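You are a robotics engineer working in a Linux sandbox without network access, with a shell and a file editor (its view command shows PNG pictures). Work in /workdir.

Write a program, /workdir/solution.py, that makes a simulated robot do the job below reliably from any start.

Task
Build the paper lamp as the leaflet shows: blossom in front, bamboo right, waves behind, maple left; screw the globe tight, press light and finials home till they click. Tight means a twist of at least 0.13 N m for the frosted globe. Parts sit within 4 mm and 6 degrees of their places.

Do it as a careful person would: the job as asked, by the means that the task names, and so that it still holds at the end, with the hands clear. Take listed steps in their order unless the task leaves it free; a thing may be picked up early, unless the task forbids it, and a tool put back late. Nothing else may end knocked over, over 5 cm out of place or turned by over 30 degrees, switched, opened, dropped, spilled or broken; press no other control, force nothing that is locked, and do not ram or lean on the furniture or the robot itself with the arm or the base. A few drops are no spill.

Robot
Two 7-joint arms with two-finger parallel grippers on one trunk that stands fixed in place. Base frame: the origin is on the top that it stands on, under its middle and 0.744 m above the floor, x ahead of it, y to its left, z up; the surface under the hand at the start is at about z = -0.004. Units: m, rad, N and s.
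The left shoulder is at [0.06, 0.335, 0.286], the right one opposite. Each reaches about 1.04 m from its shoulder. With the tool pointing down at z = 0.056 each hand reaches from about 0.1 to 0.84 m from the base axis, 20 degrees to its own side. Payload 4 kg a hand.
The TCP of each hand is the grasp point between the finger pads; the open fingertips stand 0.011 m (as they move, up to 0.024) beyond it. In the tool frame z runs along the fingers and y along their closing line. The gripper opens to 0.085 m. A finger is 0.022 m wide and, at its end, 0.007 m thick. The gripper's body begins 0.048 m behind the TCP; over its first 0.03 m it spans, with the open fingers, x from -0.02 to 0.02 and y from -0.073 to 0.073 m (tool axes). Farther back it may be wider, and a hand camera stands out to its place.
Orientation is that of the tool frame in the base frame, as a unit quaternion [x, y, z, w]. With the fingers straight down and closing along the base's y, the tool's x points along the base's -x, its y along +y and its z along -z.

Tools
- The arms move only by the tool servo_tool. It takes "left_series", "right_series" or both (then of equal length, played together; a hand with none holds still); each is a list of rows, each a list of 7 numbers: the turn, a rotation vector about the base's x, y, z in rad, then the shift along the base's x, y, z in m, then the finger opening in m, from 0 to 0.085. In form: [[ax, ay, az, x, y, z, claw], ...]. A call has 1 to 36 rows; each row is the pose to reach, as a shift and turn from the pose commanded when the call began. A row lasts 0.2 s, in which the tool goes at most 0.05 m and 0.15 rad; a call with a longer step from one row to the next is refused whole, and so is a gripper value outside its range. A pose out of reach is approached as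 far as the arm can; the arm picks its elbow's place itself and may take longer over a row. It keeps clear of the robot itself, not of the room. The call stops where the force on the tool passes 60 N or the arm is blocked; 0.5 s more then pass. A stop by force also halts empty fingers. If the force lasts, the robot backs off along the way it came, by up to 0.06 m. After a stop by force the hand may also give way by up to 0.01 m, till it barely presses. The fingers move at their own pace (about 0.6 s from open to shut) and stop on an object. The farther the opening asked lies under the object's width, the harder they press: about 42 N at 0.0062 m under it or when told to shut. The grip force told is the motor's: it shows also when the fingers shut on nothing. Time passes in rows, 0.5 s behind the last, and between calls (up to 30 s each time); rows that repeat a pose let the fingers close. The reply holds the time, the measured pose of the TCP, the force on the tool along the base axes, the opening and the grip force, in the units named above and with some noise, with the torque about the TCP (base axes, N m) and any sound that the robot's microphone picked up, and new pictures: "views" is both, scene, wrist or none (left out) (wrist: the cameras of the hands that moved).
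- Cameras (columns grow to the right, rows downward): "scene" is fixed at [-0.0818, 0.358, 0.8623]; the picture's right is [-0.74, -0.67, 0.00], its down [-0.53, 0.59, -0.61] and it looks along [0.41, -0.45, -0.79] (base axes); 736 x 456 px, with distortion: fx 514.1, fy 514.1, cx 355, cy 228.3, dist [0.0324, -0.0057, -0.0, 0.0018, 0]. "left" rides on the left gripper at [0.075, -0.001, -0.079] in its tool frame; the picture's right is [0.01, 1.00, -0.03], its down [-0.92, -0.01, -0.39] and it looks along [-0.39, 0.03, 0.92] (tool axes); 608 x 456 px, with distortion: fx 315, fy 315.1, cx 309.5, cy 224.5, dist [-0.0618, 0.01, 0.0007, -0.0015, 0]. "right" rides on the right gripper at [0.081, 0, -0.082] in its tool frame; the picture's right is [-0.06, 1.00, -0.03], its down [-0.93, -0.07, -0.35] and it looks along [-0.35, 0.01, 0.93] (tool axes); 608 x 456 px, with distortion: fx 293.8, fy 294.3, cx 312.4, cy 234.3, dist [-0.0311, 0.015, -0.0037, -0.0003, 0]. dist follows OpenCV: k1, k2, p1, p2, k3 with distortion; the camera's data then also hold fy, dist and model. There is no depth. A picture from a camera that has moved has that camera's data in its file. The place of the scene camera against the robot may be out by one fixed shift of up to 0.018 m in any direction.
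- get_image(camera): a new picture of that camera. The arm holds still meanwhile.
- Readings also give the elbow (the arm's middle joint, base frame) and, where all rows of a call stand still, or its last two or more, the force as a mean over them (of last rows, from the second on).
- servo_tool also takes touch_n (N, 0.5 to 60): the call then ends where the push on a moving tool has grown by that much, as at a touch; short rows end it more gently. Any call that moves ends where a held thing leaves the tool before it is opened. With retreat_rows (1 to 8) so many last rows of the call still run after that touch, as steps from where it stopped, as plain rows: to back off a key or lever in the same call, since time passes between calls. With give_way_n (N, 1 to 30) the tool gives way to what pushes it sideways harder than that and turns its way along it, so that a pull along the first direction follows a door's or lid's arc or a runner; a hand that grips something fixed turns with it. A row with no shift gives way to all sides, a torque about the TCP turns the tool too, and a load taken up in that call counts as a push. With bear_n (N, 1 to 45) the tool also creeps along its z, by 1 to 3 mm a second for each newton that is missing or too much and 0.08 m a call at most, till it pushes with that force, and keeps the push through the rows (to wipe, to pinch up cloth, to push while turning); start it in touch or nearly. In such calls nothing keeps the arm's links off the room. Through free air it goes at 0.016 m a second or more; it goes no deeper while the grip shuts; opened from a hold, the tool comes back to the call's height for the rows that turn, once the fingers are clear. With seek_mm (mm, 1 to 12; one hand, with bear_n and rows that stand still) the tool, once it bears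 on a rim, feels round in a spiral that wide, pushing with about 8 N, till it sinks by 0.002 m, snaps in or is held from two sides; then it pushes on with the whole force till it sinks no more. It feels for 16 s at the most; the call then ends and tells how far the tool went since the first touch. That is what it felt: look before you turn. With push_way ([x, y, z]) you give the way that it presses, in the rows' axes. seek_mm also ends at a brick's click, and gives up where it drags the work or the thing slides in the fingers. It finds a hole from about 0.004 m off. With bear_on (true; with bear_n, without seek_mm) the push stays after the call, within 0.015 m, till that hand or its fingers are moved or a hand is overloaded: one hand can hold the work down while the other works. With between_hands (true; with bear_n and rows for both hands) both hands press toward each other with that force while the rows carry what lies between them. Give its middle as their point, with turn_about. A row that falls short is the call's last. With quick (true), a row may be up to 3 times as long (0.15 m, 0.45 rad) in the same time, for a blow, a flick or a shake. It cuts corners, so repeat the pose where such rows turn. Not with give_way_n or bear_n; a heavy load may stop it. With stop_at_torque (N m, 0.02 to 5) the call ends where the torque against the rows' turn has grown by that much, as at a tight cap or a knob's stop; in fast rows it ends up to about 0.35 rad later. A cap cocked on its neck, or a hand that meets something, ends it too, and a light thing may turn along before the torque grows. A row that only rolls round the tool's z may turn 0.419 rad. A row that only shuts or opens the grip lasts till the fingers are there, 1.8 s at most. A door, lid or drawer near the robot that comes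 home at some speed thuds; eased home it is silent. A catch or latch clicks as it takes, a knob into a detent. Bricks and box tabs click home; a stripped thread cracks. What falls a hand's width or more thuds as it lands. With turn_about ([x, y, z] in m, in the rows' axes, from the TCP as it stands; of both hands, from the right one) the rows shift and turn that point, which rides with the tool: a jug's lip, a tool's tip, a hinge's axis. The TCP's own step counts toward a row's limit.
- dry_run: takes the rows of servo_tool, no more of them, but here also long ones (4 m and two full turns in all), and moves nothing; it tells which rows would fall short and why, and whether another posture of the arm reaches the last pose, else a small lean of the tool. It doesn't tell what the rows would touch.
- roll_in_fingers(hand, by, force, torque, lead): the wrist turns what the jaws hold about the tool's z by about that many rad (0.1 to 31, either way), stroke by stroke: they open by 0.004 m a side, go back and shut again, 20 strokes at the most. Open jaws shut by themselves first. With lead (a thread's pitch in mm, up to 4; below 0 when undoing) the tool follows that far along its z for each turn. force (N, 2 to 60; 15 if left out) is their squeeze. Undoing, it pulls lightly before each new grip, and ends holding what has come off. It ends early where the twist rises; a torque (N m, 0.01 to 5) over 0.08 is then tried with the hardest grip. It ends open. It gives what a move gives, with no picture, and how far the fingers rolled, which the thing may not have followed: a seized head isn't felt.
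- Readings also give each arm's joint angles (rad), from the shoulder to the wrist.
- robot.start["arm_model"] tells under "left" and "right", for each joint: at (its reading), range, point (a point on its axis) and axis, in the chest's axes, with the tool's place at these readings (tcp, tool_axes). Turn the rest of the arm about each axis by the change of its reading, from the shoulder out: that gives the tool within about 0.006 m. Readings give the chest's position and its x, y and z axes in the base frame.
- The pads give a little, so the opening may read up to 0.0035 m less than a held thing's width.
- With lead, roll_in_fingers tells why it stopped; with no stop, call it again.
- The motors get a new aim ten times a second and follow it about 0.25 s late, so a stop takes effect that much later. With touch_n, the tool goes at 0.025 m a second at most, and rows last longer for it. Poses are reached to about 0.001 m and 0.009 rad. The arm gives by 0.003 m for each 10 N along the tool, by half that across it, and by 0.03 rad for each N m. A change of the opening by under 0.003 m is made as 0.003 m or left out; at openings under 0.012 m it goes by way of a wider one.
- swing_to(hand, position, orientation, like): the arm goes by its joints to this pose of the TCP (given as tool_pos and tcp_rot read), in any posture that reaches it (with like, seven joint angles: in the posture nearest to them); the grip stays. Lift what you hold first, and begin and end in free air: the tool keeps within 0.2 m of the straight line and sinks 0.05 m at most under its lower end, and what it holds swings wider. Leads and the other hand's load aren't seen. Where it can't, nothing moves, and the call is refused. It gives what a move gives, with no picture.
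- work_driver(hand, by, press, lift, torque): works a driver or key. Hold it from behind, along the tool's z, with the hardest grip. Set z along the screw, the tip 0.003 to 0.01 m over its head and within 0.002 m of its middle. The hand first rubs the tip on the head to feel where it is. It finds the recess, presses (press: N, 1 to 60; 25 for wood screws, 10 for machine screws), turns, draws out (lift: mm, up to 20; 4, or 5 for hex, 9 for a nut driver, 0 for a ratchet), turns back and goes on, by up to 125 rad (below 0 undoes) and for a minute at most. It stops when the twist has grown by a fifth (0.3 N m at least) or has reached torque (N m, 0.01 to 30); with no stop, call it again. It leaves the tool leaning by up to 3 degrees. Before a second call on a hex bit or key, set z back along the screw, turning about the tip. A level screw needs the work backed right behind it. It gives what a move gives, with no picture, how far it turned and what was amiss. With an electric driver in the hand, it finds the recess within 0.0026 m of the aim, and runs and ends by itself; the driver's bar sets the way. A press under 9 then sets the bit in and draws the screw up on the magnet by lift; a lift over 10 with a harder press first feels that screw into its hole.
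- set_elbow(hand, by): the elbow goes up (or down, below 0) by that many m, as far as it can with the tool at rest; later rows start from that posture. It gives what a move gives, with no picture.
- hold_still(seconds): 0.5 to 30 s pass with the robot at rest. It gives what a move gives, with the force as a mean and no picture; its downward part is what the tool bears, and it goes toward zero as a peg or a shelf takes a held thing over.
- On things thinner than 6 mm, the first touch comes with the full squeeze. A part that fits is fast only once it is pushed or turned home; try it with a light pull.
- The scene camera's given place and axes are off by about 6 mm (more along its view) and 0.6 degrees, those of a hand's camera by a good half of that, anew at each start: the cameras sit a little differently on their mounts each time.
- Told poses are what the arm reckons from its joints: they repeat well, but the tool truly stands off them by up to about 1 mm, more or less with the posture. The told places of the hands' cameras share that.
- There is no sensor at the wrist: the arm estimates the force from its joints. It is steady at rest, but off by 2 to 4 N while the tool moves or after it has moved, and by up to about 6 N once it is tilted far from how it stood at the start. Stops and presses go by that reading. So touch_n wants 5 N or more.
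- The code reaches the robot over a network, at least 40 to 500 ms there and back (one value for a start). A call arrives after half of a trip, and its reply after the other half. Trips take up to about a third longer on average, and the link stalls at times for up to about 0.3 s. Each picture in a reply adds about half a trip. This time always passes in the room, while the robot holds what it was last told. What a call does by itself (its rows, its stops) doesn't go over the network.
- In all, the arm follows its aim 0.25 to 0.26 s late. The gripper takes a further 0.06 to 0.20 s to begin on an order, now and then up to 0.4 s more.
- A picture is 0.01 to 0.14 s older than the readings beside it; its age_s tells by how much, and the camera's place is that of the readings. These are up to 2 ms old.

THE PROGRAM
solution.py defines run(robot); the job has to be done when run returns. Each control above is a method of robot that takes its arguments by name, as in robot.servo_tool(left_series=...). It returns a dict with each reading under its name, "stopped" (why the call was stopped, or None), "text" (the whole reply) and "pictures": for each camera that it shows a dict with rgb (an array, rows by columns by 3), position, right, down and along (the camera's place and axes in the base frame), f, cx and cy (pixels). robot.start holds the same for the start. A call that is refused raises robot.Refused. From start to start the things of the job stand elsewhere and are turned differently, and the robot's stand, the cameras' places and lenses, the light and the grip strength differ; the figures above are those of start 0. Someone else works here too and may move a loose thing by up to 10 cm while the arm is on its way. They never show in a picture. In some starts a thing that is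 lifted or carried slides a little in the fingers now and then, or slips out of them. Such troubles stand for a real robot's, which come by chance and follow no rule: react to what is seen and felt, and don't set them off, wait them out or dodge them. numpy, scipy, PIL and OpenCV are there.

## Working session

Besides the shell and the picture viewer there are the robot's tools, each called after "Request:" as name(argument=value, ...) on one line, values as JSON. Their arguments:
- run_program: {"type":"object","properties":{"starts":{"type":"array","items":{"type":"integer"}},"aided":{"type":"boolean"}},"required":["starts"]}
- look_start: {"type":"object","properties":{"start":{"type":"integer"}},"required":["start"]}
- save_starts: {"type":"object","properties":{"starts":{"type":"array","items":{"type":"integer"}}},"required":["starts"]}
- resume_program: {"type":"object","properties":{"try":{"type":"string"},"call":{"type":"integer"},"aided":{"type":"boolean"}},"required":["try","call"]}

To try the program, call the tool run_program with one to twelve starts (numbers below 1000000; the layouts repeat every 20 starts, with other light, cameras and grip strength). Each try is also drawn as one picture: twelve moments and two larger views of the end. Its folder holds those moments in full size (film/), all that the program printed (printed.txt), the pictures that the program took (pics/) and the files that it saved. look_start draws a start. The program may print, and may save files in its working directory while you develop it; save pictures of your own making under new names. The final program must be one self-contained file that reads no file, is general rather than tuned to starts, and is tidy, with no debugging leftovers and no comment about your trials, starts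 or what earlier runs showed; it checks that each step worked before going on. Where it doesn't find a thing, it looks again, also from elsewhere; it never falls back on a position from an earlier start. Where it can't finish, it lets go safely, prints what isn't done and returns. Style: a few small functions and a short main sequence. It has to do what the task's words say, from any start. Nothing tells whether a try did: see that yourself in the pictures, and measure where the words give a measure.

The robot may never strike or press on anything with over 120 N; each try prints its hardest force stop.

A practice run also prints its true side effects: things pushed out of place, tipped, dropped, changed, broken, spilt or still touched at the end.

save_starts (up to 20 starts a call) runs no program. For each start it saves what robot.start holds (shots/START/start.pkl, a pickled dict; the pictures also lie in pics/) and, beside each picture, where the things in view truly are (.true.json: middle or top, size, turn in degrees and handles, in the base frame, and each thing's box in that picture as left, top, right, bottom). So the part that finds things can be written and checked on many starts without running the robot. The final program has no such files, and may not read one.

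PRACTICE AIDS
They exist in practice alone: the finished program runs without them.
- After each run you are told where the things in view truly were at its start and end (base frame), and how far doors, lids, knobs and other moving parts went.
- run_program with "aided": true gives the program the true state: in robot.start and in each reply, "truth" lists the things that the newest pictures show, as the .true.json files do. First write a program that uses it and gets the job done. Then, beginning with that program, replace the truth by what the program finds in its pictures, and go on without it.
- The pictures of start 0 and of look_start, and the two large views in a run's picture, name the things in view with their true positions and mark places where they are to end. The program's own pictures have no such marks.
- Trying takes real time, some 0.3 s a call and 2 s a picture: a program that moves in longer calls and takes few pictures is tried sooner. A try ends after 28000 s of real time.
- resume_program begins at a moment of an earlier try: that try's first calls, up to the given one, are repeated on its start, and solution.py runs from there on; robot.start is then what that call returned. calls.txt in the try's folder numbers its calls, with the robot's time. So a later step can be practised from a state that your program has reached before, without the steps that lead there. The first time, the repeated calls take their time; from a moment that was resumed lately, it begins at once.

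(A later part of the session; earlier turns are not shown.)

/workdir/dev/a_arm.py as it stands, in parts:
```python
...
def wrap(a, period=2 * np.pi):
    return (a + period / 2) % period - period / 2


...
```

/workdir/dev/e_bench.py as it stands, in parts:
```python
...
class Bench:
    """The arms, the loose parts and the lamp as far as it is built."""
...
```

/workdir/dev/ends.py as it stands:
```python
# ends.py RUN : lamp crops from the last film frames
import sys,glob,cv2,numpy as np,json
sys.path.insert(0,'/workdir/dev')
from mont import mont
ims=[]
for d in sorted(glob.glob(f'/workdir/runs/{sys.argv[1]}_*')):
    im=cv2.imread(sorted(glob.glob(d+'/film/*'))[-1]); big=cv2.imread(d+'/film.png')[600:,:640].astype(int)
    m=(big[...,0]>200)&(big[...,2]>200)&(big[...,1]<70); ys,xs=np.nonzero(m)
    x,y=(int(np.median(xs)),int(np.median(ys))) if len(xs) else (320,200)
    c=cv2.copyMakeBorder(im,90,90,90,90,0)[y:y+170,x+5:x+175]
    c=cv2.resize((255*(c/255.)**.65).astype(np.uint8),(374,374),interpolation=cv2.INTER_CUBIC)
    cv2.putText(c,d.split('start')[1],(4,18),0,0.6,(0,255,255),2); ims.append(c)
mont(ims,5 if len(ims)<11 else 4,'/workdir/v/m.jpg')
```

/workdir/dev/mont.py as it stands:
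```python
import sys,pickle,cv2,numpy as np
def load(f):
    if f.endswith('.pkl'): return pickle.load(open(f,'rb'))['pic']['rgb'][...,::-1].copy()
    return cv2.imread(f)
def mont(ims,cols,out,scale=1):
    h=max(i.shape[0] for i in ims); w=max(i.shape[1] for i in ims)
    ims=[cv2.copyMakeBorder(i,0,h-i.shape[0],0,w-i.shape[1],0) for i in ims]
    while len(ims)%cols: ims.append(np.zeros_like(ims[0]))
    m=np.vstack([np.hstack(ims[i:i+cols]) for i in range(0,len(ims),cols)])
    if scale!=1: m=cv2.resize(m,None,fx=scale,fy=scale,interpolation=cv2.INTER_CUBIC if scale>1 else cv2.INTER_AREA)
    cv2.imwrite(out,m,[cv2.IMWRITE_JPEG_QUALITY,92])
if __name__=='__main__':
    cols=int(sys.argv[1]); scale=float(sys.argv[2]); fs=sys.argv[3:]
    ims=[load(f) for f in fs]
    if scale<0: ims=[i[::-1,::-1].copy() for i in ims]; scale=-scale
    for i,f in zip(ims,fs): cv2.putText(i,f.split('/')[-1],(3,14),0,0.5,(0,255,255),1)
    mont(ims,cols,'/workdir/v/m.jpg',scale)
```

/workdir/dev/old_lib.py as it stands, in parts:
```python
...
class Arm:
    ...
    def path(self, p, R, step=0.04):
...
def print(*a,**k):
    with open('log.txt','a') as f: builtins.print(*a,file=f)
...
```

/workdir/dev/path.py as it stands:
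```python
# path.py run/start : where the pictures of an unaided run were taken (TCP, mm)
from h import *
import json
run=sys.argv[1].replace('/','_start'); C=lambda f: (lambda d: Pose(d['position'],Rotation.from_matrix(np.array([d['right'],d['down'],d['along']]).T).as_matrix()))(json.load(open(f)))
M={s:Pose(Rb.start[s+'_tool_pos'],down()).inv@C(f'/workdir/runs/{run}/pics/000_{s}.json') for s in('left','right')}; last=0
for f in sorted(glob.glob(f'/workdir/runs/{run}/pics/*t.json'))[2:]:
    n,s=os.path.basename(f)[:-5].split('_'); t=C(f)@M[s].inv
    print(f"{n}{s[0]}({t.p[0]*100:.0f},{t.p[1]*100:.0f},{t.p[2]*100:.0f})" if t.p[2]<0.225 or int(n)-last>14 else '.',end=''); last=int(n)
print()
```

```bash
cd /workdir/dev; wc -c ../runs/043_*/printed.txt; cat ../runs/043_*/printed.txt; python ends.py 043
```

```text
0 ../runs/043_start1000/printed.txt
0 ../runs/043_start1001/printed.txt
0 ../runs/043_start1002/printed.txt
0 ../runs/043_start1003/printed.txt
0 ../runs/043_start1004/printed.txt
0 ../runs/043_start1005/printed.txt
0 ../runs/043_start1006/printed.txt
0 ../runs/043_start1007/printed.txt
0 ../runs/043_start1008/printed.txt
0 ../runs/043_start1009/printed.txt
0 total
```

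View /workdir/v/m.jpg

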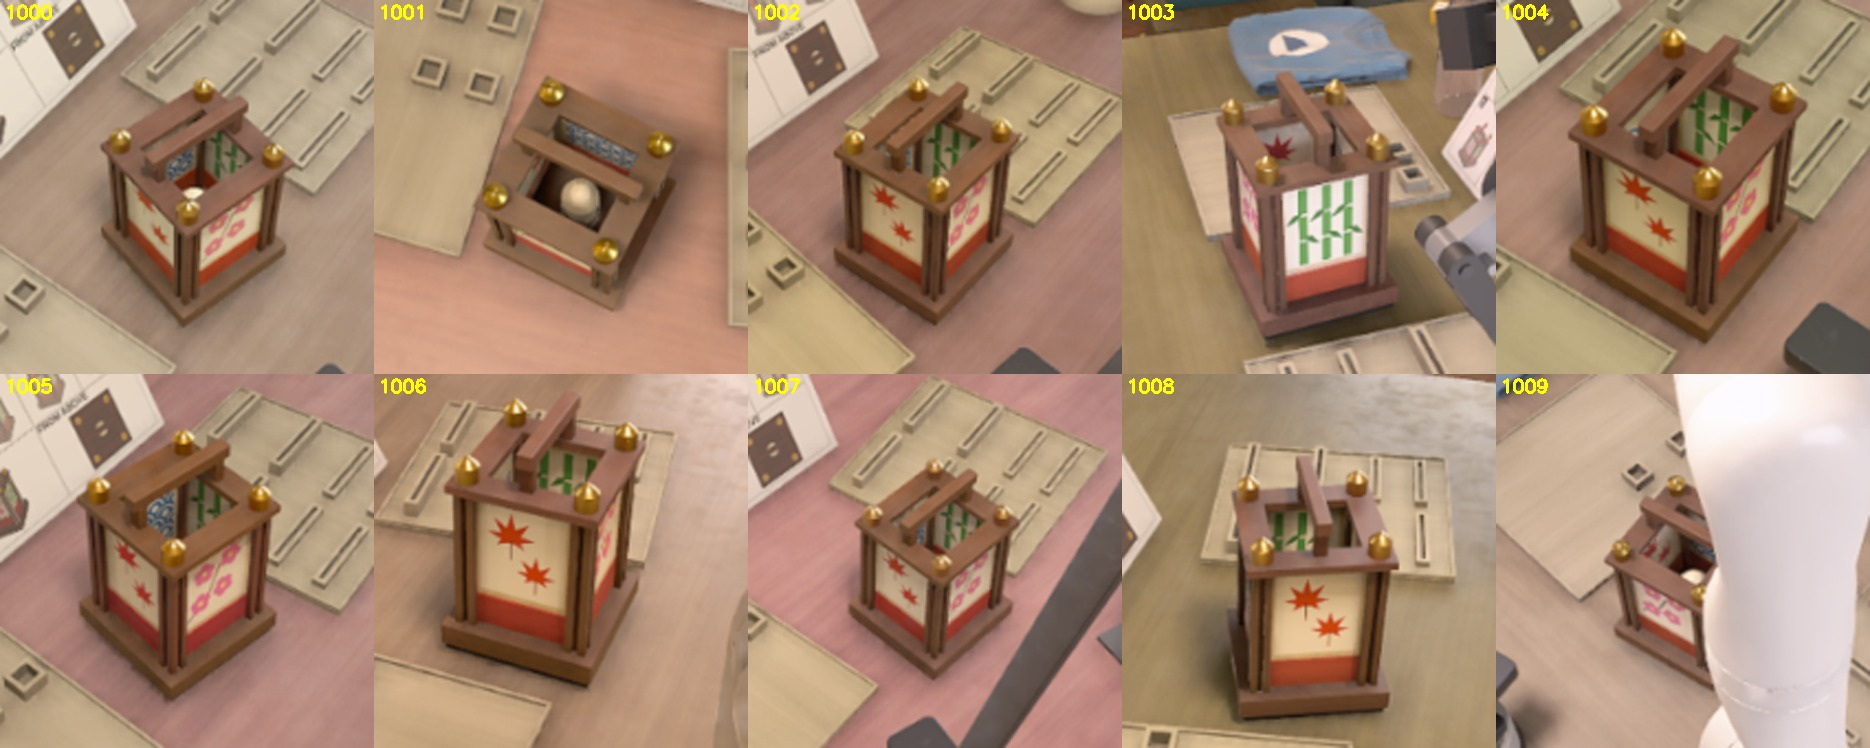

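```bash
cd /workdir; python dev/mont.py 2 -1 $(ls runs/043_start1009/pics/*t.png | tail -2)
```

```text
(no output)
```

View /workdir/v/m.jpg

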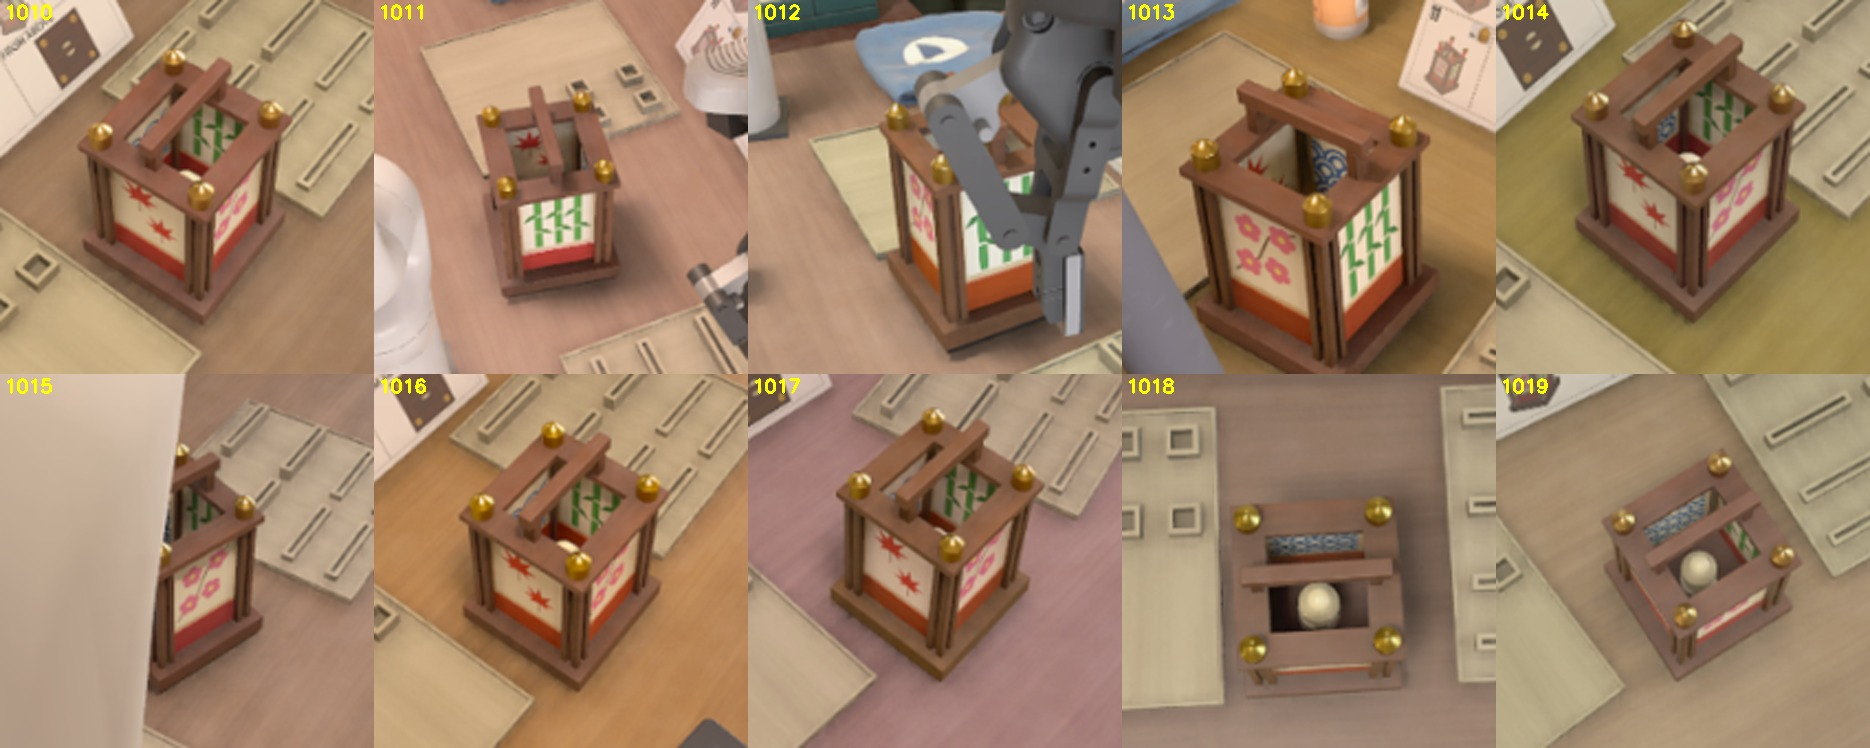

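Request:
run_program(starts=[1010,1011,1012,1013,1014,1015,1016,1017,1018,1019])

```text
start 1010: the program ran to its end; ended at 1531 s after 728 calls; force stops 0; side effects: none; picture: runs/044_start1010/film.png
truly, at the start (base frame, m): lamp base middle [0.295, -0.068, 0.015], turned -73.0 degrees; grooved post middle [0.412, 0.155, 0.098], turned 105.0 degrees; grooved post middle [0.428, 0.097, 0.098], turned 105.0 degrees; grooved post middle [0.334, 0.134, 0.098], turned 105.0 degrees; grooved post middle [0.349, 0.076, 0.098], turned 105.0 degrees; lacquered slat middle [0.325, -0.386, 0.023], turned 107.0 degrees; blossom panel middle [0.454, -0.347, 0.06], turned -73.0 degrees; lacquered slat middle [0.286, -0.258, 0.023], turned 107.0 degrees; bamboo panel middle [0.414, -0.219, 0.06], turned 107.0 degrees; lacquered slat middle [0.381, -0.369, 0.023], turned -73.0 degrees; wave panel middle [0.542, -0.32, 0.06], turned -73.0 degrees; lacquered slat middle [0.343, -0.241, 0.023], turned 107.0 degrees; maple panel middle [0.503, -0.192, 0.06], turned -73.0 degrees; top frame middle [0.344, 0.248, 0.03], turned 105.0 degrees; battery light middle [0.216, 0.244, 0.025], turned 137.0 degrees; frosted globe middle [0.26, 0.171, 0.034], turned -77.0 degrees
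truly, at the end (base frame, m): lamp base middle [0.295, -0.068, 0.015], turned -73.0 degrees; grooved post middle [0.26, -0.136, 0.103], turned -162.0 degrees; grooved post middle [0.228, -0.033, 0.103], turned -73.0 degrees; grooved post middle [0.363, -0.104, 0.103], turned -163.0 degrees; grooved post middle [0.331, 0.0, 0.103], turned 107.0 degrees; lacquered slat middle [0.244, -0.084, 0.049], turned -73.0 degrees; blossom panel middle [0.244, -0.085, 0.121], turned -72.0 degrees; lacquered slat middle [0.312, -0.12, 0.049], turned 17.0 degrees; bamboo panel middle [0.312, -0.12, 0.121], turned 17.0 degrees; lacquered slat middle [0.279, -0.017, 0.049], turned -163.0 degrees; wave panel middle [0.347, -0.052, 0.121], turned -73.0 degrees; lacquered slat middle [0.347, -0.052, 0.049], turned 107.0 degrees; maple panel middle [0.279, -0.017, 0.121], turned -163.0 degrees; top frame middle [0.296, -0.069, 0.201], turned 107.0 degrees; battery light middle [0.295, -0.068, 0.041], turned -88.0 degrees; frosted globe middle [0.295, -0.068, 0.088], turned 16.0 degrees

start 1011: the program ran to its end; ended at 1692 s after 709 calls; force stops 0; side effects: none; picture: runs/044_start1011/film.png
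truly, at the start (base frame, m): lamp base middle [0.258, -0.203, 0.011], turned -98.0 degrees; grooved post middle [0.444, 0.007, 0.084], turned 93.0 degrees; grooved post middle [0.447, -0.045, 0.084], turned 93.0 degrees; grooved post middle [0.349, -0.014, 0.084], turned 103.0 degrees; grooved post middle [0.376, -0.049, 0.084], turned 93.0 degrees; lacquered slat middle [0.24, -0.53, 0.018], turned 93.0 degrees; blossom panel middle [0.373, -0.522, 0.05], turned -89.0 degrees; lacquered slat middle [0.236, -0.423, 0.018], turned 88.0 degrees; bamboo panel middle [0.369, -0.404, 0.05], turned 91.0 degrees; lacquered slat middle [0.285, -0.536, 0.018], turned 78.0 degrees; wave panel middle [0.454, -0.52, 0.05], turned -89.0 degrees; lacquered slat middle [0.304, -0.406, 0.018], turned 91.0 degrees; maple panel middle [0.451, -0.402, 0.05], turned -89.0 degrees; top frame middle [0.402, 0.1, 0.024], turned 93.0 degrees; battery light middle [0.301, 0.112, 0.03], turned -88.0 degrees; frosted globe middle [0.298, 0.026, 0.018], turned -73.0 degrees
truly, at the end (base frame, m): lamp base middle [0.258, -0.201, 0.011], turned -98.0 degrees; grooved post middle [0.204, -0.241, 0.088], turned 172.0 degrees; grooved post middle [0.218, -0.147, 0.088], turned 172.0 degrees; grooved post middle [0.312, -0.161, 0.088], turned -98.0 degrees; grooved post middle [0.298, -0.255, 0.088], turned -8.0 degrees; lacquered slat middle [0.251, -0.248, 0.04], turned 172.0 degrees; blossom panel middle [0.211, -0.195, 0.103], turned 82.0 degrees; bamboo panel middle [0.251, -0.248, 0.103], turned -9.0 degrees; lacquered slat middle [0.305, -0.208, 0.04], turned -98.0 degrees; wave panel middle [0.305, -0.208, 0.103], turned -99.0 degrees; maple panel middle [0.265, -0.154, 0.103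], turned 172.0 degrees; top frame middle [0.258, -0.201, 0.174], turned 82.0 degrees; battery light middle [0.258, -0.201, 0.033], turned 120.0 degrees; frosted globe middle [0.258, -0.201, 0.075], turned 66.0 degrees; brass finial middle [0.298, -0.255, 0.171], turned 137.0 degrees; brass finial middle [0.312, -0.161, 0.171], turned 67.0 degrees

start 1012: the program ran to its end; ended at 1281 s after 590 calls; force stops 0; side effects: none; picture: runs/044_start1012/film.png
truly, at the start (base frame, m): lamp base middle [0.294, -0.076, 0.007], turned -74.0 degrees; grooved post middle [0.42, 0.142, 0.085], turned 104.0 degrees; grooved post middle [0.433, 0.088, 0.085], turned 104.0 degrees; grooved post middle [0.346, 0.124, 0.085], turned 104.0 degrees; grooved post middle [0.359, 0.07, 0.085], turned 104.0 degrees; lacquered slat middle [0.326, -0.403, 0.014], turned 109.0 degrees; blossom panel middle [0.445, -0.361, 0.049], turned -71.0 degrees; lacquered slat middle [0.284, -0.285, 0.014], turned 109.0 degrees; bamboo panel middle [0.403, -0.243, 0.049], turned -71.0 degrees; lacquered slat middle [0.378, -0.385, 0.014], turned 109.0 degrees; wave panel middle [0.526, -0.333, 0.049], turned -71.0 degrees; lacquered slat middle [0.337, -0.267, 0.014], turned 109.0 degrees; maple panel middle [0.483, -0.215, 0.049], turned 109.0 degrees; top frame middle [0.358, 0.231, 0.021], turned 104.0 degrees; battery light middle [0.25, 0.242, 0.027], turned -47.0 degrees; frosted globe middle [0.272, 0.181, 0.024], turned 114.0 degrees
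truly, at the end (base frame, m): lamp base middle [0.294, -0.076, 0.007], turned -74.0 degrees; grooved post middle [0.26, -0.138, 0.089], turned -164.0 degrees; grooved post middle [0.232, -0.041, 0.089], turned 106.0 degrees; grooved post middle [0.357, -0.11, 0.089], turned 16.0 degrees; grooved post middle [0.329, -0.013, 0.089], turned 16.0 degrees; lacquered slat middle [0.246, -0.089, 0.038], turned -74.0 degrees; blossom panel middle [0.246, -0.09, 0.105], turned -74.0 degrees; lacquered slat middle [0.309, -0.124, 0.038], turned 16.0 degrees; bamboo panel middle [0.309, -0.124, 0.105], turned -164.0 degrees; wave panel middle [0.343, -0.062, 0.105], turned -74.0 degrees; lacquered slat middle [0.343, -0.061, 0.038], turned 106.0 degrees; maple panel middle [0.281, -0.027, 0.105], turned 16.0 degrees; top frame middle [0.295, -0.076, 0.18], turned -74.0 degrees; frosted globe middle [0.294, -0.076, 0.075], turned 9.0 degrees; brass finial middle [0.329, -0.013, 0.177], turned -174.0 degrees; brass finial middle [0.357, -0.11, 0.177], turned -105.0 degrees

start 1013: the program ran to its end; ended at 1603 s after 793 calls; force stops 0; side effects: none; picture: runs/044_start1013/film.png
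truly, at the start (base frame, m): lamp base middle [0.264, 0.144, 0.013], turned -99.0 degrees; grooved post middle [0.494, 0.273, 0.093], turned 74.0 degrees; grooved post middle [0.478, 0.217, 0.093], turned 74.0 degrees; grooved post middle [0.418, 0.294, 0.093], turned 74.0 degrees; grooved post middle [0.403, 0.239, 0.093], turned 74.0 degrees; lacquered slat middle [0.2, -0.177, 0.02], turned 84.0 degrees; blossom panel middle [0.42, -0.199, 0.056], turned 84.0 degrees; lacquered slat middle [0.225, -0.047, 0.02], turned 86.0 degrees; bamboo panel middle [0.343, -0.061, 0.056], turned -96.0 degrees; lacquered slat middle [0.234, -0.179, 0.02], turned 78.0 degrees; wave panel middle [0.331, -0.19, 0.056], turned 84.0 degrees; lacquered slat middle [0.248, -0.062, 0.02], turned 91.0 degrees; maple panel middle [0.432, -0.07, 0.056], turned -96.0 degrees; top frame middle [0.476, 0.379, 0.027], turned 74.0 degrees; battery light middle [0.383, 0.44, 0.022], turned 20.0 degrees; frosted globe middle [0.353, 0.339, 0.021], turned -138.0 degrees
truly, at the end (base frame, m): lamp base middle [0.264, 0.144, 0.013], turned -99.0 degrees; grooved post middle [0.221, 0.205, 0.098], turned -99.0 degrees; grooved post middle [0.204, 0.101, 0.098], turned 171.0 degrees; grooved post middle [0.324, 0.188, 0.098], turned 171.0 degrees; grooved post middle [0.307, 0.084, 0.098], turned -9.0 degrees; lacquered slat middle [0.255, 0.092, 0.045], turned 171.0 degrees; blossom panel middle [0.212, 0.153, 0.115], turned -99.0 degrees; lacquered slat middle [0.272, 0.196, 0.045], turned -9.0 degrees; bamboo panel middle [0.256, 0.092, 0.115], turned 171.0 degrees; lacquered slat middle [0.212, 0.153, 0.045], turned 81.0 degrees; wave panel middle [0.316, 0.136, 0.115], turned 81.0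 degrees; maple panel middle [0.273, 0.196, 0.115], turned 171.0 degrees; top frame middle [0.264, 0.144, 0.193], turned 81.0 degrees; battery light middle [0.264, 0.144, 0.037], turned -146.0 degrees; frosted globe middle [0.264, 0.144, 0.083], turned -21.0 degrees; brass finial middle [0.307, 0.084, 0.189], turned 168.0 degrees

start 1014: the program ran to its end; ended at 1365 s after 687 calls; force stops 0; side effects: none; picture: runs/044_start1014/film.png
truly, at the start (base frame, m): lamp base middle [0.316, 0.035, 0.007], turned -169.0 degrees; grooved post middle [0.418, 0.263, 0.083], turned 103.0 degrees; grooved post middle [0.431, 0.21, 0.083], turned 103.0 degrees; grooved post middle [0.346, 0.246, 0.083], turned 103.0 degrees; grooved post middle [0.333, 0.196, 0.083], turned 107.0 degrees; lacquered slat middle [0.295, -0.264, 0.014], turned 102.0 degrees; blossom panel middle [0.429, -0.24, 0.048], turned -80.0 degrees; lacquered slat middle [0.299, -0.125, 0.014], turned 105.0 degrees; bamboo panel middle [0.408, -0.12, 0.048], turned -80.0 degrees; lacquered slat middle [0.361, -0.252, 0.014], turned 100.0 degrees; wave panel middle [0.489, -0.106, 0.048], turned 100.0 degrees; lacquered slat middle [0.34, -0.132, 0.014], turned 100.0 degrees; maple panel middle [0.51, -0.226, 0.048], turned 100.0 degrees; top frame middle [0.357, 0.344, 0.021], turned 102.0 degrees; battery light middle [0.253, 0.345, 0.027], turned -41.0 degrees; frosted globe middle [0.26, 0.267, 0.015], turned 87.0 degrees
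truly, at the end (base frame, m): lamp base middle [0.317, 0.036, 0.007], turned -169.0 degrees; grooved post middle [0.277, -0.022, 0.087], turned -169.0 degrees; grooved post middle [0.259, 0.075, 0.087], turned -169.0 degrees; grooved post middle [0.374, -0.004, 0.087], turned -169.0 degrees; grooved post middle [0.356, 0.093, 0.087], turned 100.0 degrees; lacquered slat middle [0.326, -0.013, 0.038], turned 10.0 degrees; blossom panel middle [0.268, 0.026, 0.103], turned -79.0 degrees; lacquered slat middle [0.269, 0.027, 0.038], turned 101.0 degrees; bamboo panel middle [0.325, -0.013, 0.103], turned -169.0 degrees; lacquered slat middle [0.308, 0.084, 0.038], turned 10.0 degrees; wave panel middle [0.365, 0.045, 0.103], turned 100.0 degrees; lacquered slat middle [0.365, 0.045, 0.038], turned -79.0 degrees; maple panel middle [0.307, 0.084, 0.103], turned 10.0 degrees; top frame middle [0.316, 0.036, 0.177], turned 101.0 degrees; frosted globe middle [0.317, 0.035, 0.074], turned 43.0 degrees; brass finial middle [0.374, -0.004, 0.173], turned 67.0 degrees

start 1015: the program ran to its end; ended at 1371 s after 677 calls; force stops 0; side effects: none; picture: runs/044_start1015/film.png
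truly, at the start (base frame, m): lamp base middle [0.379, -0.113, 0.006], turned 77.0 degrees; grooved post middle [0.468, 0.108, 0.081], turned -83.0 degrees; grooved post middle [0.476, 0.055, 0.081], turned 98.0 degrees; grooved post middle [0.397, 0.098, 0.081], turned 98.0 degrees; grooved post middle [0.404, 0.045, 0.081], turned 98.0 degrees; lacquered slat middle [0.303, -0.435, 0.013], turned 97.0 degrees; blossom panel middle [0.424, -0.422, 0.046], turned -83.0 degrees; lacquered slat middle [0.304, -0.32, 0.013], turned 103.0 degrees; bamboo panel middle [0.504, -0.412, 0.046], turned -83.0 degrees; lacquered slat middle [0.342, -0.428, 0.013], turned 95.0 degrees; wave panel middle [0.409, -0.303, 0.046], turned -83.0 degrees; lacquered slat middle [0.342, -0.311, 0.013], turned 97.0 degrees; maple panel middle [0.49, -0.294, 0.046], turned -83.0 degrees; top frame middle [0.418, 0.198, 0.02], turned 98.0 degrees; battery light middle [0.308, 0.199, 0.015], turned -98.0 degrees; frosted globe middle [0.275, 0.099, 0.014], turned 129.0 degrees
truly, at the end (base frame, m): lamp base middle [0.378, -0.113, 0.006], turned 77.0 degrees; grooved post middle [0.32, -0.15, 0.085], turned -13.0 degrees; grooved post middle [0.341, -0.055, 0.085], turned -13.0 degrees; grooved post middle [0.435, -0.076, 0.085], turned 77.0 degrees; grooved post middle [0.415, -0.171, 0.085], turned 168.0 degrees; lacquered slat middle [0.331, -0.103, 0.036], turned -102.0 degrees; blossom panel middle [0.331, -0.103, 0.1], turned -102.0 degrees; lacquered slat middle [0.425, -0.123, 0.036], turned 77.0 degrees; bamboo panel middle [0.367, -0.16, 0.1], turned 168.0 degrees; wave panel middle [0.425, -0.123, 0.1], turned 78.0 degrees; maple panel middle [0.388, -0.066, 0.1],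 turned 168.0 degrees; top frame middle [0.377, -0.113, 0.172], turned -103.0 degrees; brass finial middle [0.341, -0.055, 0.169], turned 38.0 degrees; brass finial middle [0.32, -0.15, 0.169], turned 33.0 degrees; brass finial middle [0.435, -0.076, 0.169], turned 55.0 degrees; brass finial middle [0.415, -0.17, 0.169], turned 23.0 degrees

start 1016: the program ran to its end; ended at 1216 s after 619 calls; force stops 0; side effects: none; picture: runs/044_start1016/film.png
truly, at the start (base frame, m): lamp base middle [0.28, -0.068, 0.013], turned -83.0 degrees; grooved post middle [0.472, 0.144, 0.094], turned 96.0 degrees; grooved post middle [0.478, 0.087, 0.094], turned 96.0 degrees; grooved post middle [0.393, 0.136, 0.094], turned 96.0 degrees; grooved post middle [0.399, 0.078, 0.094], turned 96.0 degrees; lacquered slat middle [0.31, -0.382, 0.02], turned 98.0 degrees; blossom panel middle [0.424, -0.234, 0.057], turned 98.0 degrees; lacquered slat middle [0.274, -0.255, 0.02], turned 96.0 degrees; bamboo panel middle [0.499, -0.22, 0.057], turned 95.0 degrees; lacquered slat middle [0.367, -0.374, 0.02], turned 98.0 degrees; wave panel middle [0.53, -0.352, 0.057], turned -82.0 degrees; lacquered slat middle [0.331, -0.264, 0.02], turned 88.0 degrees; maple panel middle [0.442, -0.364, 0.057], turned 98.0 degrees; top frame middle [0.415, 0.243, 0.027], turned -79.0 degrees; battery light middle [0.249, 0.184, 0.022], turned 86.0 degrees; frosted globe middle [0.321, 0.207, 0.031], turned -1.0 degrees
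truly, at the end (base frame, m): lamp base middle [0.28, -0.068, 0.013], turned -83.0 degrees; grooved post middle [0.233, -0.126, 0.098], turned -173.0 degrees; grooved post middle [0.221, -0.021, 0.098], turned 97.0 degrees; grooved post middle [0.339, -0.114, 0.098], turned 7.0 degrees; grooved post middle [0.326, -0.008, 0.098], turned 97.0 degrees; lacquered slat middle [0.286, -0.12, 0.045], turned 7.0 degrees; blossom panel middle [0.228, -0.074, 0.116], turned 97.0 degrees; lacquered slat middle [0.333, -0.061, 0.045], turned 97.0 degrees; bamboo panel middle [0.287, -0.12, 0.116], turned 7.0 degrees; lacquered slat middle [0.274, -0.015, 0.045], turned 7.0 degrees; wave panel middle [0.333, -0.061, 0.116], turned -83.0 degrees; lacquered slat middle [0.228, -0.073, 0.045], turned 97.0 degrees; maple panel middle [0.274, -0.014, 0.116], turned 7.0 degrees; top frame middle [0.28, -0.068, 0.195], turned -84.0 degrees; frosted globe middle [0.28, -0.068, 0.084], turned 69.0 degrees; brass finial middle [0.221, -0.021, 0.191], turned -1.0 degrees

start 1017: the program ran to its end; ended at 1519 s after 750 calls; force stops 0; side effects: none; picture: runs/044_start1017/film.png
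truly, at the start (base frame, m): lamp base middle [0.296, -0.082, 0.011], turned 16.0 degrees; grooved post middle [0.459, 0.14, 0.085], turned -76.0 degrees; grooved post middle [0.471, 0.088, 0.085], turned 103.0 degrees; grooved post middle [0.389, 0.124, 0.085], turned 103.0 degrees; grooved post middle [0.401, 0.072, 0.085], turned 103.0 degrees; lacquered slat middle [0.405, -0.414, 0.017], turned -64.0 degrees; blossom panel middle [0.513, -0.361, 0.051], turned -64.0 degrees; lacquered slat middle [0.353, -0.306, 0.017], turned 116.0 degrees; bamboo panel middle [0.461, -0.254, 0.051], turned -64.0 degrees; lacquered slat middle [0.453, -0.391, 0.017], turned -64.0 degrees; wave panel middle [0.586, -0.326, 0.051], turned 116.0 degrees; lacquered slat middle [0.415, -0.286, 0.017], turned 116.0 degrees; maple panel middle [0.535, -0.218, 0.051], turned -64.0 degrees; top frame middle [0.401, 0.219, 0.024], turned -167.0 degrees; battery light middle [0.237, 0.174, 0.019], turned -87.0 degrees; frosted globe middle [0.295, 0.118, 0.018], turned -87.0 degrees
truly, at the end (base frame, m): lamp base middle [0.294, -0.082, 0.011], turned 16.0 degrees; grooved post middle [0.262, -0.142, 0.089], turned 16.0 degrees; grooved post middle [0.235, -0.049, 0.089], turned 106.0 degrees; grooved post middle [0.354, -0.115, 0.089], turned 16.0 degrees; grooved post middle [0.327, -0.022, 0.089], turned -74.0 degrees; lacquered slat middle [0.248, -0.096, 0.04], turned 107.0 degrees; blossom panel middle [0.248, -0.095, 0.104], turned -74.0 degrees; lacquered slat middle [0.308, -0.128, 0.04], turned 17.0 degrees; bamboo panel middle [0.308, -0.128, 0.104], turned -164.0 degrees; lacquered slat middle [0.281, -0.036, 0.04], turned 16.0 degrees; wave panel middle [0.34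, -0.068, 0.104], turned -74.0 degrees; lacquered slat middle [0.341, -0.068, 0.04], turned -74.0 degrees; maple panel middle [0.281, -0.036, 0.104], turned -164.0 degrees; top frame middle [0.294, -0.082, 0.176], turned -74.0 degrees; battery light middle [0.294, -0.082, 0.033], turned -132.0 degrees; frosted globe middle [0.295, -0.082, 0.075], turned -96.0 degrees

start 1018: the program ran to its end; ended at 1454 s after 643 calls; force stops 0; side effects: none; picture: runs/044_start1018/film.png
truly, at the start (base frame, m): lamp base middle [0.333, -0.076, 0.014], turned -79.0 degrees; grooved post middle [0.472, 0.127, 0.091], turned 100.0 degrees; grooved post middle [0.481, 0.072, 0.091], turned 100.0 degrees; grooved post middle [0.397, 0.113, 0.091], turned 100.0 degrees; grooved post middle [0.407, 0.059, 0.091], turned 100.0 degrees; lacquered slat middle [0.345, -0.404, 0.021], turned 104.0 degrees; blossom panel middle [0.482, -0.372, 0.056], turned 100.0 degrees; lacquered slat middle [0.338, -0.27, 0.021], turned 100.0 degrees; bamboo panel middle [0.461, -0.249, 0.056], turned 100.0 degrees; lacquered slat middle [0.395, -0.371, 0.021], turned 98.0 degrees; wave panel middle [0.568, -0.358, 0.056], turned -80.0 degrees; lacquered slat middle [0.408, -0.256, 0.021], turned 107.0 degrees; maple panel middle [0.547, -0.234, 0.056], turned -80.0 degrees; top frame middle [0.413, 0.211, 0.028], turned 107.0 degrees; battery light middle [0.232, 0.215, 0.023], turned -95.0 degrees; frosted globe middle [0.307, 0.161, 0.021], turned 174.0 degrees
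truly, at the end (base frame, m): lamp base middle [0.333, -0.076, 0.014], turned -79.0 degrees; grooved post middle [0.293, -0.136, 0.095], turned 11.0 degrees; grooved post middle [0.273, -0.036, 0.095], turned 11.0 degrees; grooved post middle [0.392, -0.117, 0.095], turned 11.0 degrees; grooved post middle [0.373, -0.017, 0.095], turned -79.0 degrees; blossom panel middle [0.283, -0.086, 0.112], turned 101.0 degrees; lacquered slat middle [0.283, -0.086, 0.045], turned 101.0 degrees; lacquered slat middle [0.382, -0.067, 0.045], turned -79.0 degrees; wave panel middle [0.382, -0.067, 0.112], turned -79.0 degrees; lacquered slat middle [0.323, -0.027, 0.045], turned -169.0 degrees; maple panel middle [0.323, -0.027, 0.112], turned -169.0 degrees; top frame middle [0.333, -0.077, 0.187], turned 101.0 degrees; battery light middle [0.333, -0.077, 0.038], turned 180.0 degrees; frosted globe middle [0.333, -0.077, 0.082], turned -143.0 degrees; brass finial middle [0.392, -0.117, 0.184], turned -65.0 degrees; brass finial middle [0.293, -0.136, 0.184], turned 169.0 degrees

start 1019: the program ran to its end; ended at 1549 s after 805 calls; force stops 0; side effects: none; picture: runs/044_start1019/film.png
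truly, at the start (base frame, m): lamp base middle [0.29, -0.029, 0.007], turned -80.0 degrees; grooved post middle [0.432, 0.203, 0.08], turned 105.0 degrees; grooved post middle [0.445, 0.153, 0.08], turned 105.0 degrees; grooved post middle [0.337, 0.187, 0.08], turned 106.0 degrees; grooved post middle [0.377, 0.135, 0.08], turned 105.0 degrees; lacquered slat middle [0.308, -0.333, 0.014], turned 97.0 degrees; blossom panel middle [0.425, -0.318, 0.047], turned -83.0 degrees; lacquered slat middle [0.274, -0.21, 0.014], turned 90.0 degrees; bamboo panel middle [0.503, -0.308, 0.047], turned 97.0 degrees; lacquered slat middle [0.34, -0.318, 0.014], turned 107.0 degrees; wave panel middle [0.489, -0.192, 0.047], turned -83.0 degrees; lacquered slat middle [0.344, -0.211, 0.014], turned 97.0 degrees; maple panel middle [0.409, -0.202, 0.047], turned -83.0 degrees; top frame middle [0.373, 0.285, 0.021], turned 105.0 degrees; battery light middle [0.27, 0.23, 0.016], turned 158.0 degrees; frosted globe middle [0.281, 0.153, 0.014], turned 166.0 degrees
truly, at the end (base frame, m): lamp base middle [0.289, -0.031, 0.007], turned -80.0 degrees; grooved post middle [0.25, -0.085, 0.084], turned 10.0 degrees; grooved post middle [0.235, 0.007, 0.084], turned 100.0 degrees; grooved post middle [0.344, -0.07, 0.084], turned 10.0 degrees; grooved post middle [0.327, 0.024, 0.084], turned -80.0 degrees; lacquered slat middle [0.281, 0.015, 0.037], turned 10.0 degrees; blossom panel middle [0.242, -0.039, 0.099], turned -80.0 degrees; lacquered slat middle [0.243, -0.039, 0.037], turned 100.0 degrees; bamboo panel middle [0.297, -0.077, 0.099], turned 10.0 degrees; lacquered slat middle [0.336, -0.023, 0.037], turned 100.0 degrees; wave panel middle [0.336, -0.023, 0.099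], turned -80.0 degrees; lacquered slat middle [0.297, -0.078, 0.037], turned -170.0 degrees; maple panel middle [0.281, 0.015, 0.099], turned -170.0 degrees; top frame middle [0.289, -0.031, 0.17], turned 100.0 degrees; battery light middle [0.289, -0.031, 0.03], turned -154.0 degrees; frosted globe middle [0.289, -0.031, 0.071], turned 53.0 degrees
```

```bash
cd /workdir/dev; cat ../runs/044_*/printed.txt | wc -c; cmp ../solution.py ../bak/final_candidate3.py && echo same; python ends.py 044
```

```text
0
same
```

View /workdir/v/m.jpg

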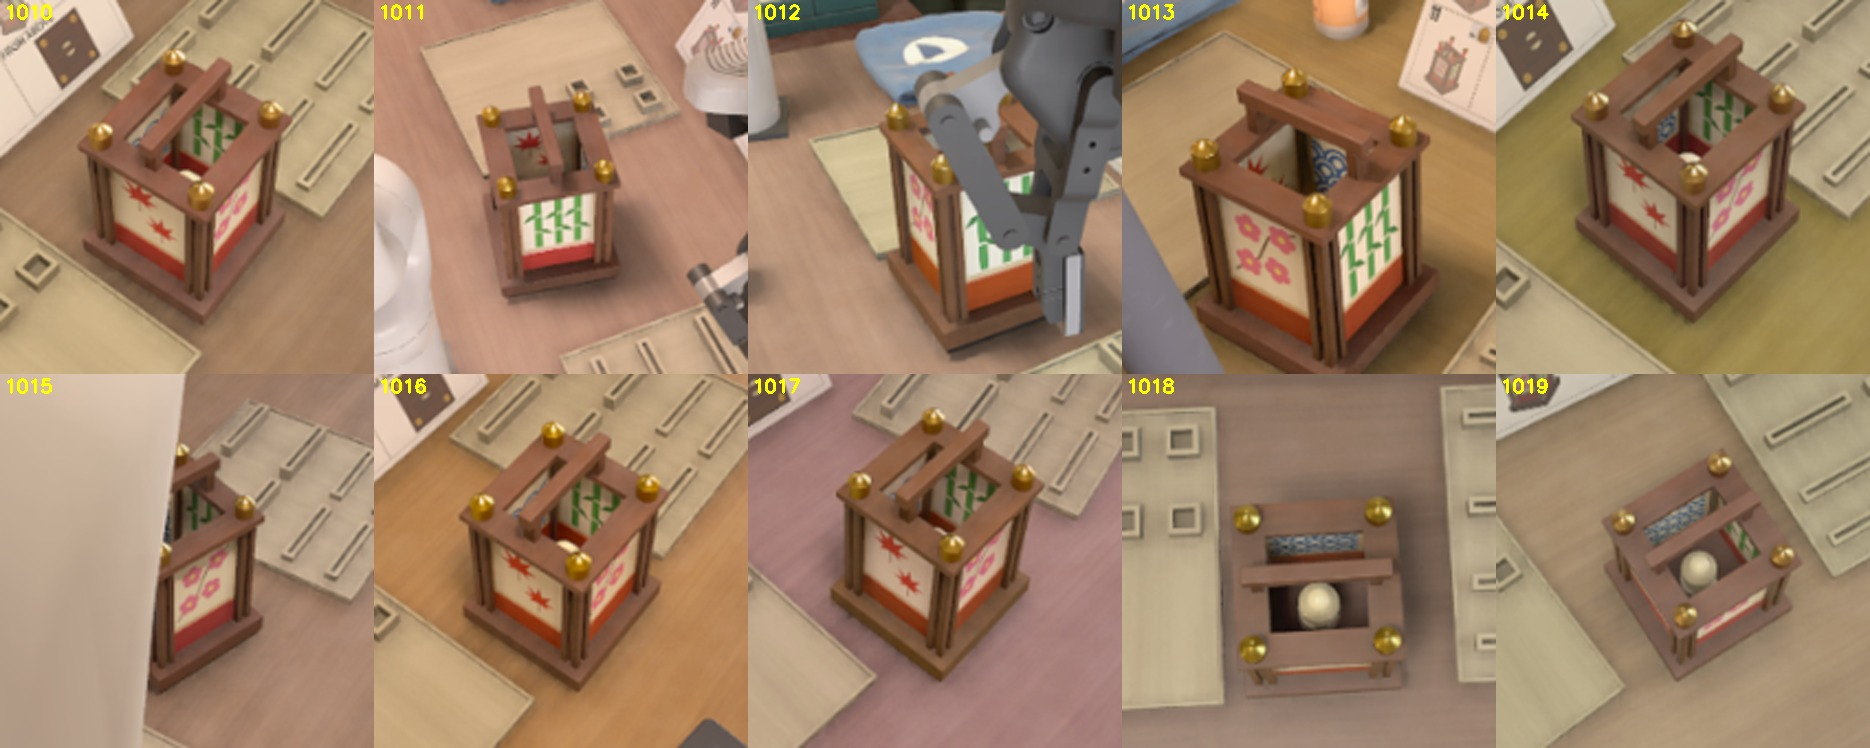

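```bash
cd /workdir && python dev/mont.py 3 -0.75 $(for s in 1012 1015 1018; do ls runs/044_start$s/pics/*t.png | tail -2 | head -1; done; for s in 1012 1015 1018; do ls runs/044_start$s/pics/*t.png | tail -1; done); cd dev; cat > searches.py <<'E'
# searches.py RUN.. : look-rounds of Bench.search in unaided runs (4 views, bearings 1.6,1.5,1.6 apart)
from h import *
import json
for d in sorted(sum((glob.glob(f'/workdir/runs/{r}_*') for r in sys.argv[1:]),[])):
    fs=sorted(glob.glob(d+'/pics/*t.json'))[2:]; J=[json.load(open(f)) for f in fs]
    y=np.array([np.arctan2(j['right'][1],j['right'][0]) for j in J]); dy=wrap(np.diff(y),2*np.pi)
    hits=[i for i in range(16,len(dy)-1) if np.abs(dy[i:i+2]-1.55).max()<0.12 and abs(dy[i-1]-1.55)>0.12]
    print(d[-4:],[(os.path.basename(fs[i-1])[:-5],os.path.basename(fs[i])[:-5]) for i in hits])
E
python searches.py 043 044
```

```text
1000 []
1001 [('062_left', '066_left')]
1002 []
1003 []
1004 []
1005 []
1006 []
1007 []
1008 [('109_right', '114_right')]
1009 []
1010 []
1011 []
1012 []
1013 []
1014 [('559_left', '566_left')]
1015 []
1016 []
1017 []
1018 []
1019 []
```

View /workdir/v/m.jpg

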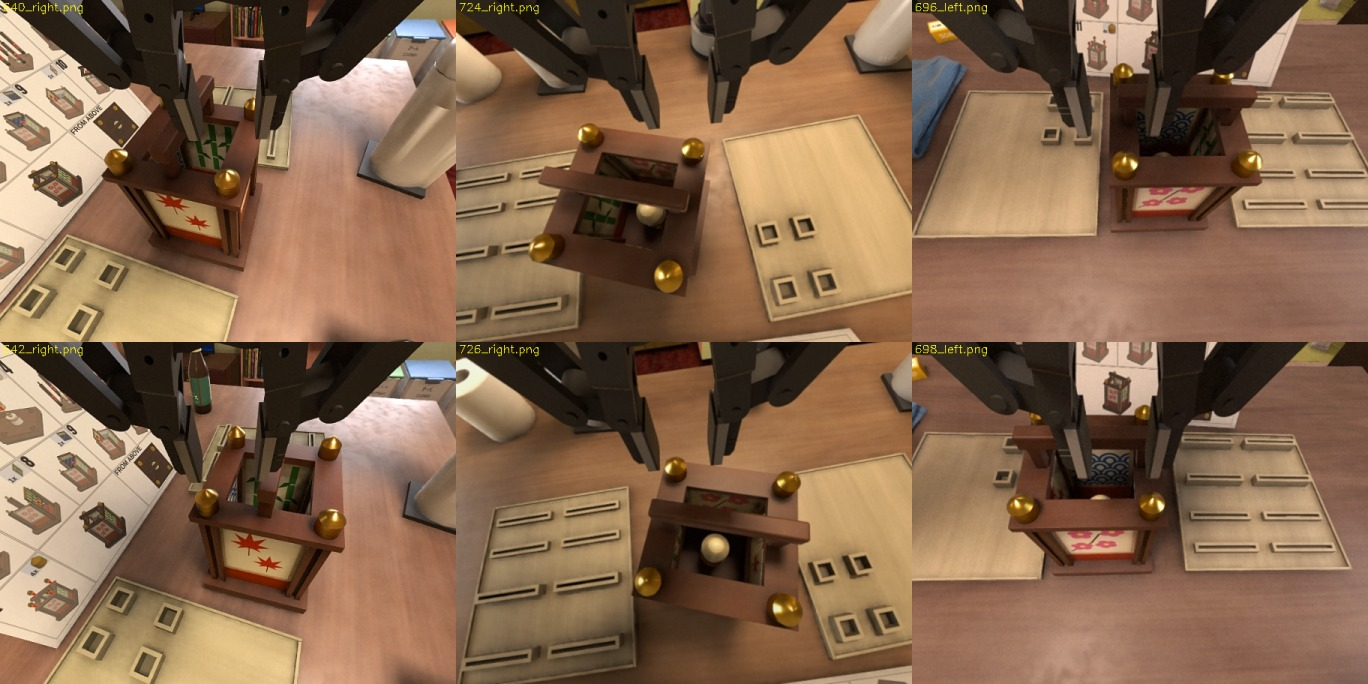

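```bash
cd /workdir; A=runs/043_start1001/pics; B=runs/043_start1008/pics; C=runs/044_start1014/pics; python dev/mont.py 3 -0.85 $A/062_left.png $A/066_left.png $A/068_left.png $B/109_right.png $B/114_right.png $B/116_right.png $C/559_left.png $C/566_left.png $C/568_left.png; cd dev; python path.py 043/1001 | cut -c1-250; python path.py 043/1008 | cut -c1-450;  python path.py 044/1014 | grep -o "5[3-9][0-9].*" | cut -c1-300; sed -n 36,58p ../runs/043_start1001/calls.txt | tr '\n' ';'; echo; sed -n 70,100p ../runs/043_start1008/calls.txt | tr '\n' ';'
```

```text
..................062l(14,48,15)......081l(25,52,15).094l(26,21,16)..113r(22,12,21)115r(20,12,21)117r(20,12,5)125r(35,11,6)..142l(31,18,11)150l(14,42,11)..164r(15,33,8)171r(35,11,7)..185l(58,15,14).194l(24,21,19)225l(10,-2,30).237r(33,0,21)239r(43,4,
................064l(52,7,15).075l(37,-39,15)..107r(26,12,32).114r(29,19,15)124r(19,-21,11)133l(44,-38,22).137l(46,-36,6)147l(59,-35,15)..161r(19,-13,13)......180r(43,-2,12).190r(41,-45,17)211r(6,-26,29)...225l(46,-39,17)234l(64,-33,15)...254r(70,-11,19)256r(70,-11,21).......286r(47,26,19)289r(47,26,21)......317r(23,-1,19)319r(23,-1,21).......347r(22,4,19)349r(22,4,21).....370r(54,-59,14)......397r(24,-11,13)......422r(-3,-49,13)......449r(-3,-41
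559l(24,36,12)......579l(42,31,10)......606l(16,22,10)......632l(41,36,9)......662r(12,0,11)......692r(25,41,14)701r(7,12,13)..714r(22,1,12)....
36 78.5 s servo_tool;37 78.6 s get_image;38 82.6 s servo_tool;39 82.6 s get_image;40 86.7 s servo_tool;41 86.7 s get_image;42 103.4 s servo_tool;43 111.0 s swing_to;44 112.4 s servo_tool;45 112.4 s get_image;46 114.0 s servo_tool;47 114.1 s get_image;48 116.6 s servo_tool;49 116.7 s get_image;50 118.9 s servo_tool;51 124.7 s servo_tool;52 124.7 s get_image;53 128.1 s servo_tool;54 128.2 s get_image;55 131.4 s servo_tool;56 131.5 s get_image;57 134.9 s servo_tool;58 134.9 s get_image;
70 171.2 s servo_tool;71 173.6 s servo_tool;72 175.4 s servo_tool;73 177.2 s servo_tool;74 178.3 s servo_tool;75 179.4 s servo_tool;76 181.2 s servo_tool;77 183.5 s servo_tool;78 185.4 s servo_tool;79 187.1 s servo_tool;80 194.6 s servo_tool;81 199.6 s servo_tool;82 200.9 s servo_tool;83 205.3 s swing_to;84 206.8 s servo_tool;85 206.9 s get_image;86 208.7 s servo_tool;87 208.9 s get_image;88 210.4 s servo_tool;89 212.3 s swing_to;90 215.2 s servo_tool;91 215.3 s get_image;92 216.8 s servo_tool;93 219.4 s servo_tool;94 221.2 s servo_tool;95 222.8 s servo_tool;96 225.7 s servo_tool;97 233.5 s servo_tool;98 235.8 s servo_tool;99 235.9 s get_image;100 237.9 s servo_tool;[ WARN:0@0.028] global loadsave.cpp:275 findDecoder imread_('runs/043_start1001/pics/068_left.png'): can't open/read file: check file path/integrity
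[ WARN:0@0.045] global loadsave.cpp:275 findDecoder imread_('runs/043_start1008/pics/116_right.png'): can't open/read file: check file path/integrity
[ WARN:0@0.063] global loadsave.cpp:275 findDecoder imread_('runs/044_start1014/pics/568_left.png'): can't open/read file: check file path/integrity
Traceback (most recent call last):
  File "/workdir/dev/mont.py", line 15, in <module>
    if scale<0: ims=[i[::-1,::-1].copy() for i in ims]; scale=-scale
                     ~^^^^^^^^^^^
TypeError: 'NoneType' object is not subscriptable
```

View /workdir/v/m.jpg

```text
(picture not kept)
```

```bash
cd /workdir && f(){ ls $1/pics/*t.png | grep -B1 -A2 "/$2_"; }; python dev/mont.py 4 -0.75 $(f runs/043_start1001 062) $(f runs/043_start1008 109) $(f runs/044_start1014 559); sed -n 500,530p runs/044_start1014/calls.txt | tr '\n' ';'
```

```text
500 1029.6 s servo_tool;501 1030.8 s servo_tool;502 1032.3 s servo_tool;503 1033.5 s servo_tool;504 1033.5 s get_image;505 1035.1 s servo_tool;506 1035.2 s get_image;507 1036.8 s servo_tool;508 1040.8 s servo_tool;509 1046.8 s servo_tool;510 1046.8 s get_image;511 1048.4 s servo_tool;512 1048.5 s get_image;513 1051.6 s servo_tool;514 1051.7 s get_image;515 1054.1 s servo_tool;516 1056.6 s servo_tool;517 1057.8 s servo_tool;518 1059.0 s servo_tool;519 1060.7 s servo_tool;520 1067.5 s servo_tool;521 1067.5 s get_image;522 1070.9 s servo_tool;523 1071.0 s get_image;524 1074.2 s servo_tool;525 1074.2 s get_image;526 1077.7 s servo_tool;527 1077.7 s get_image;528 1086.3 s servo_tool;529 1086.4 s get_image;530 1088.0 s servo_tool;
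```

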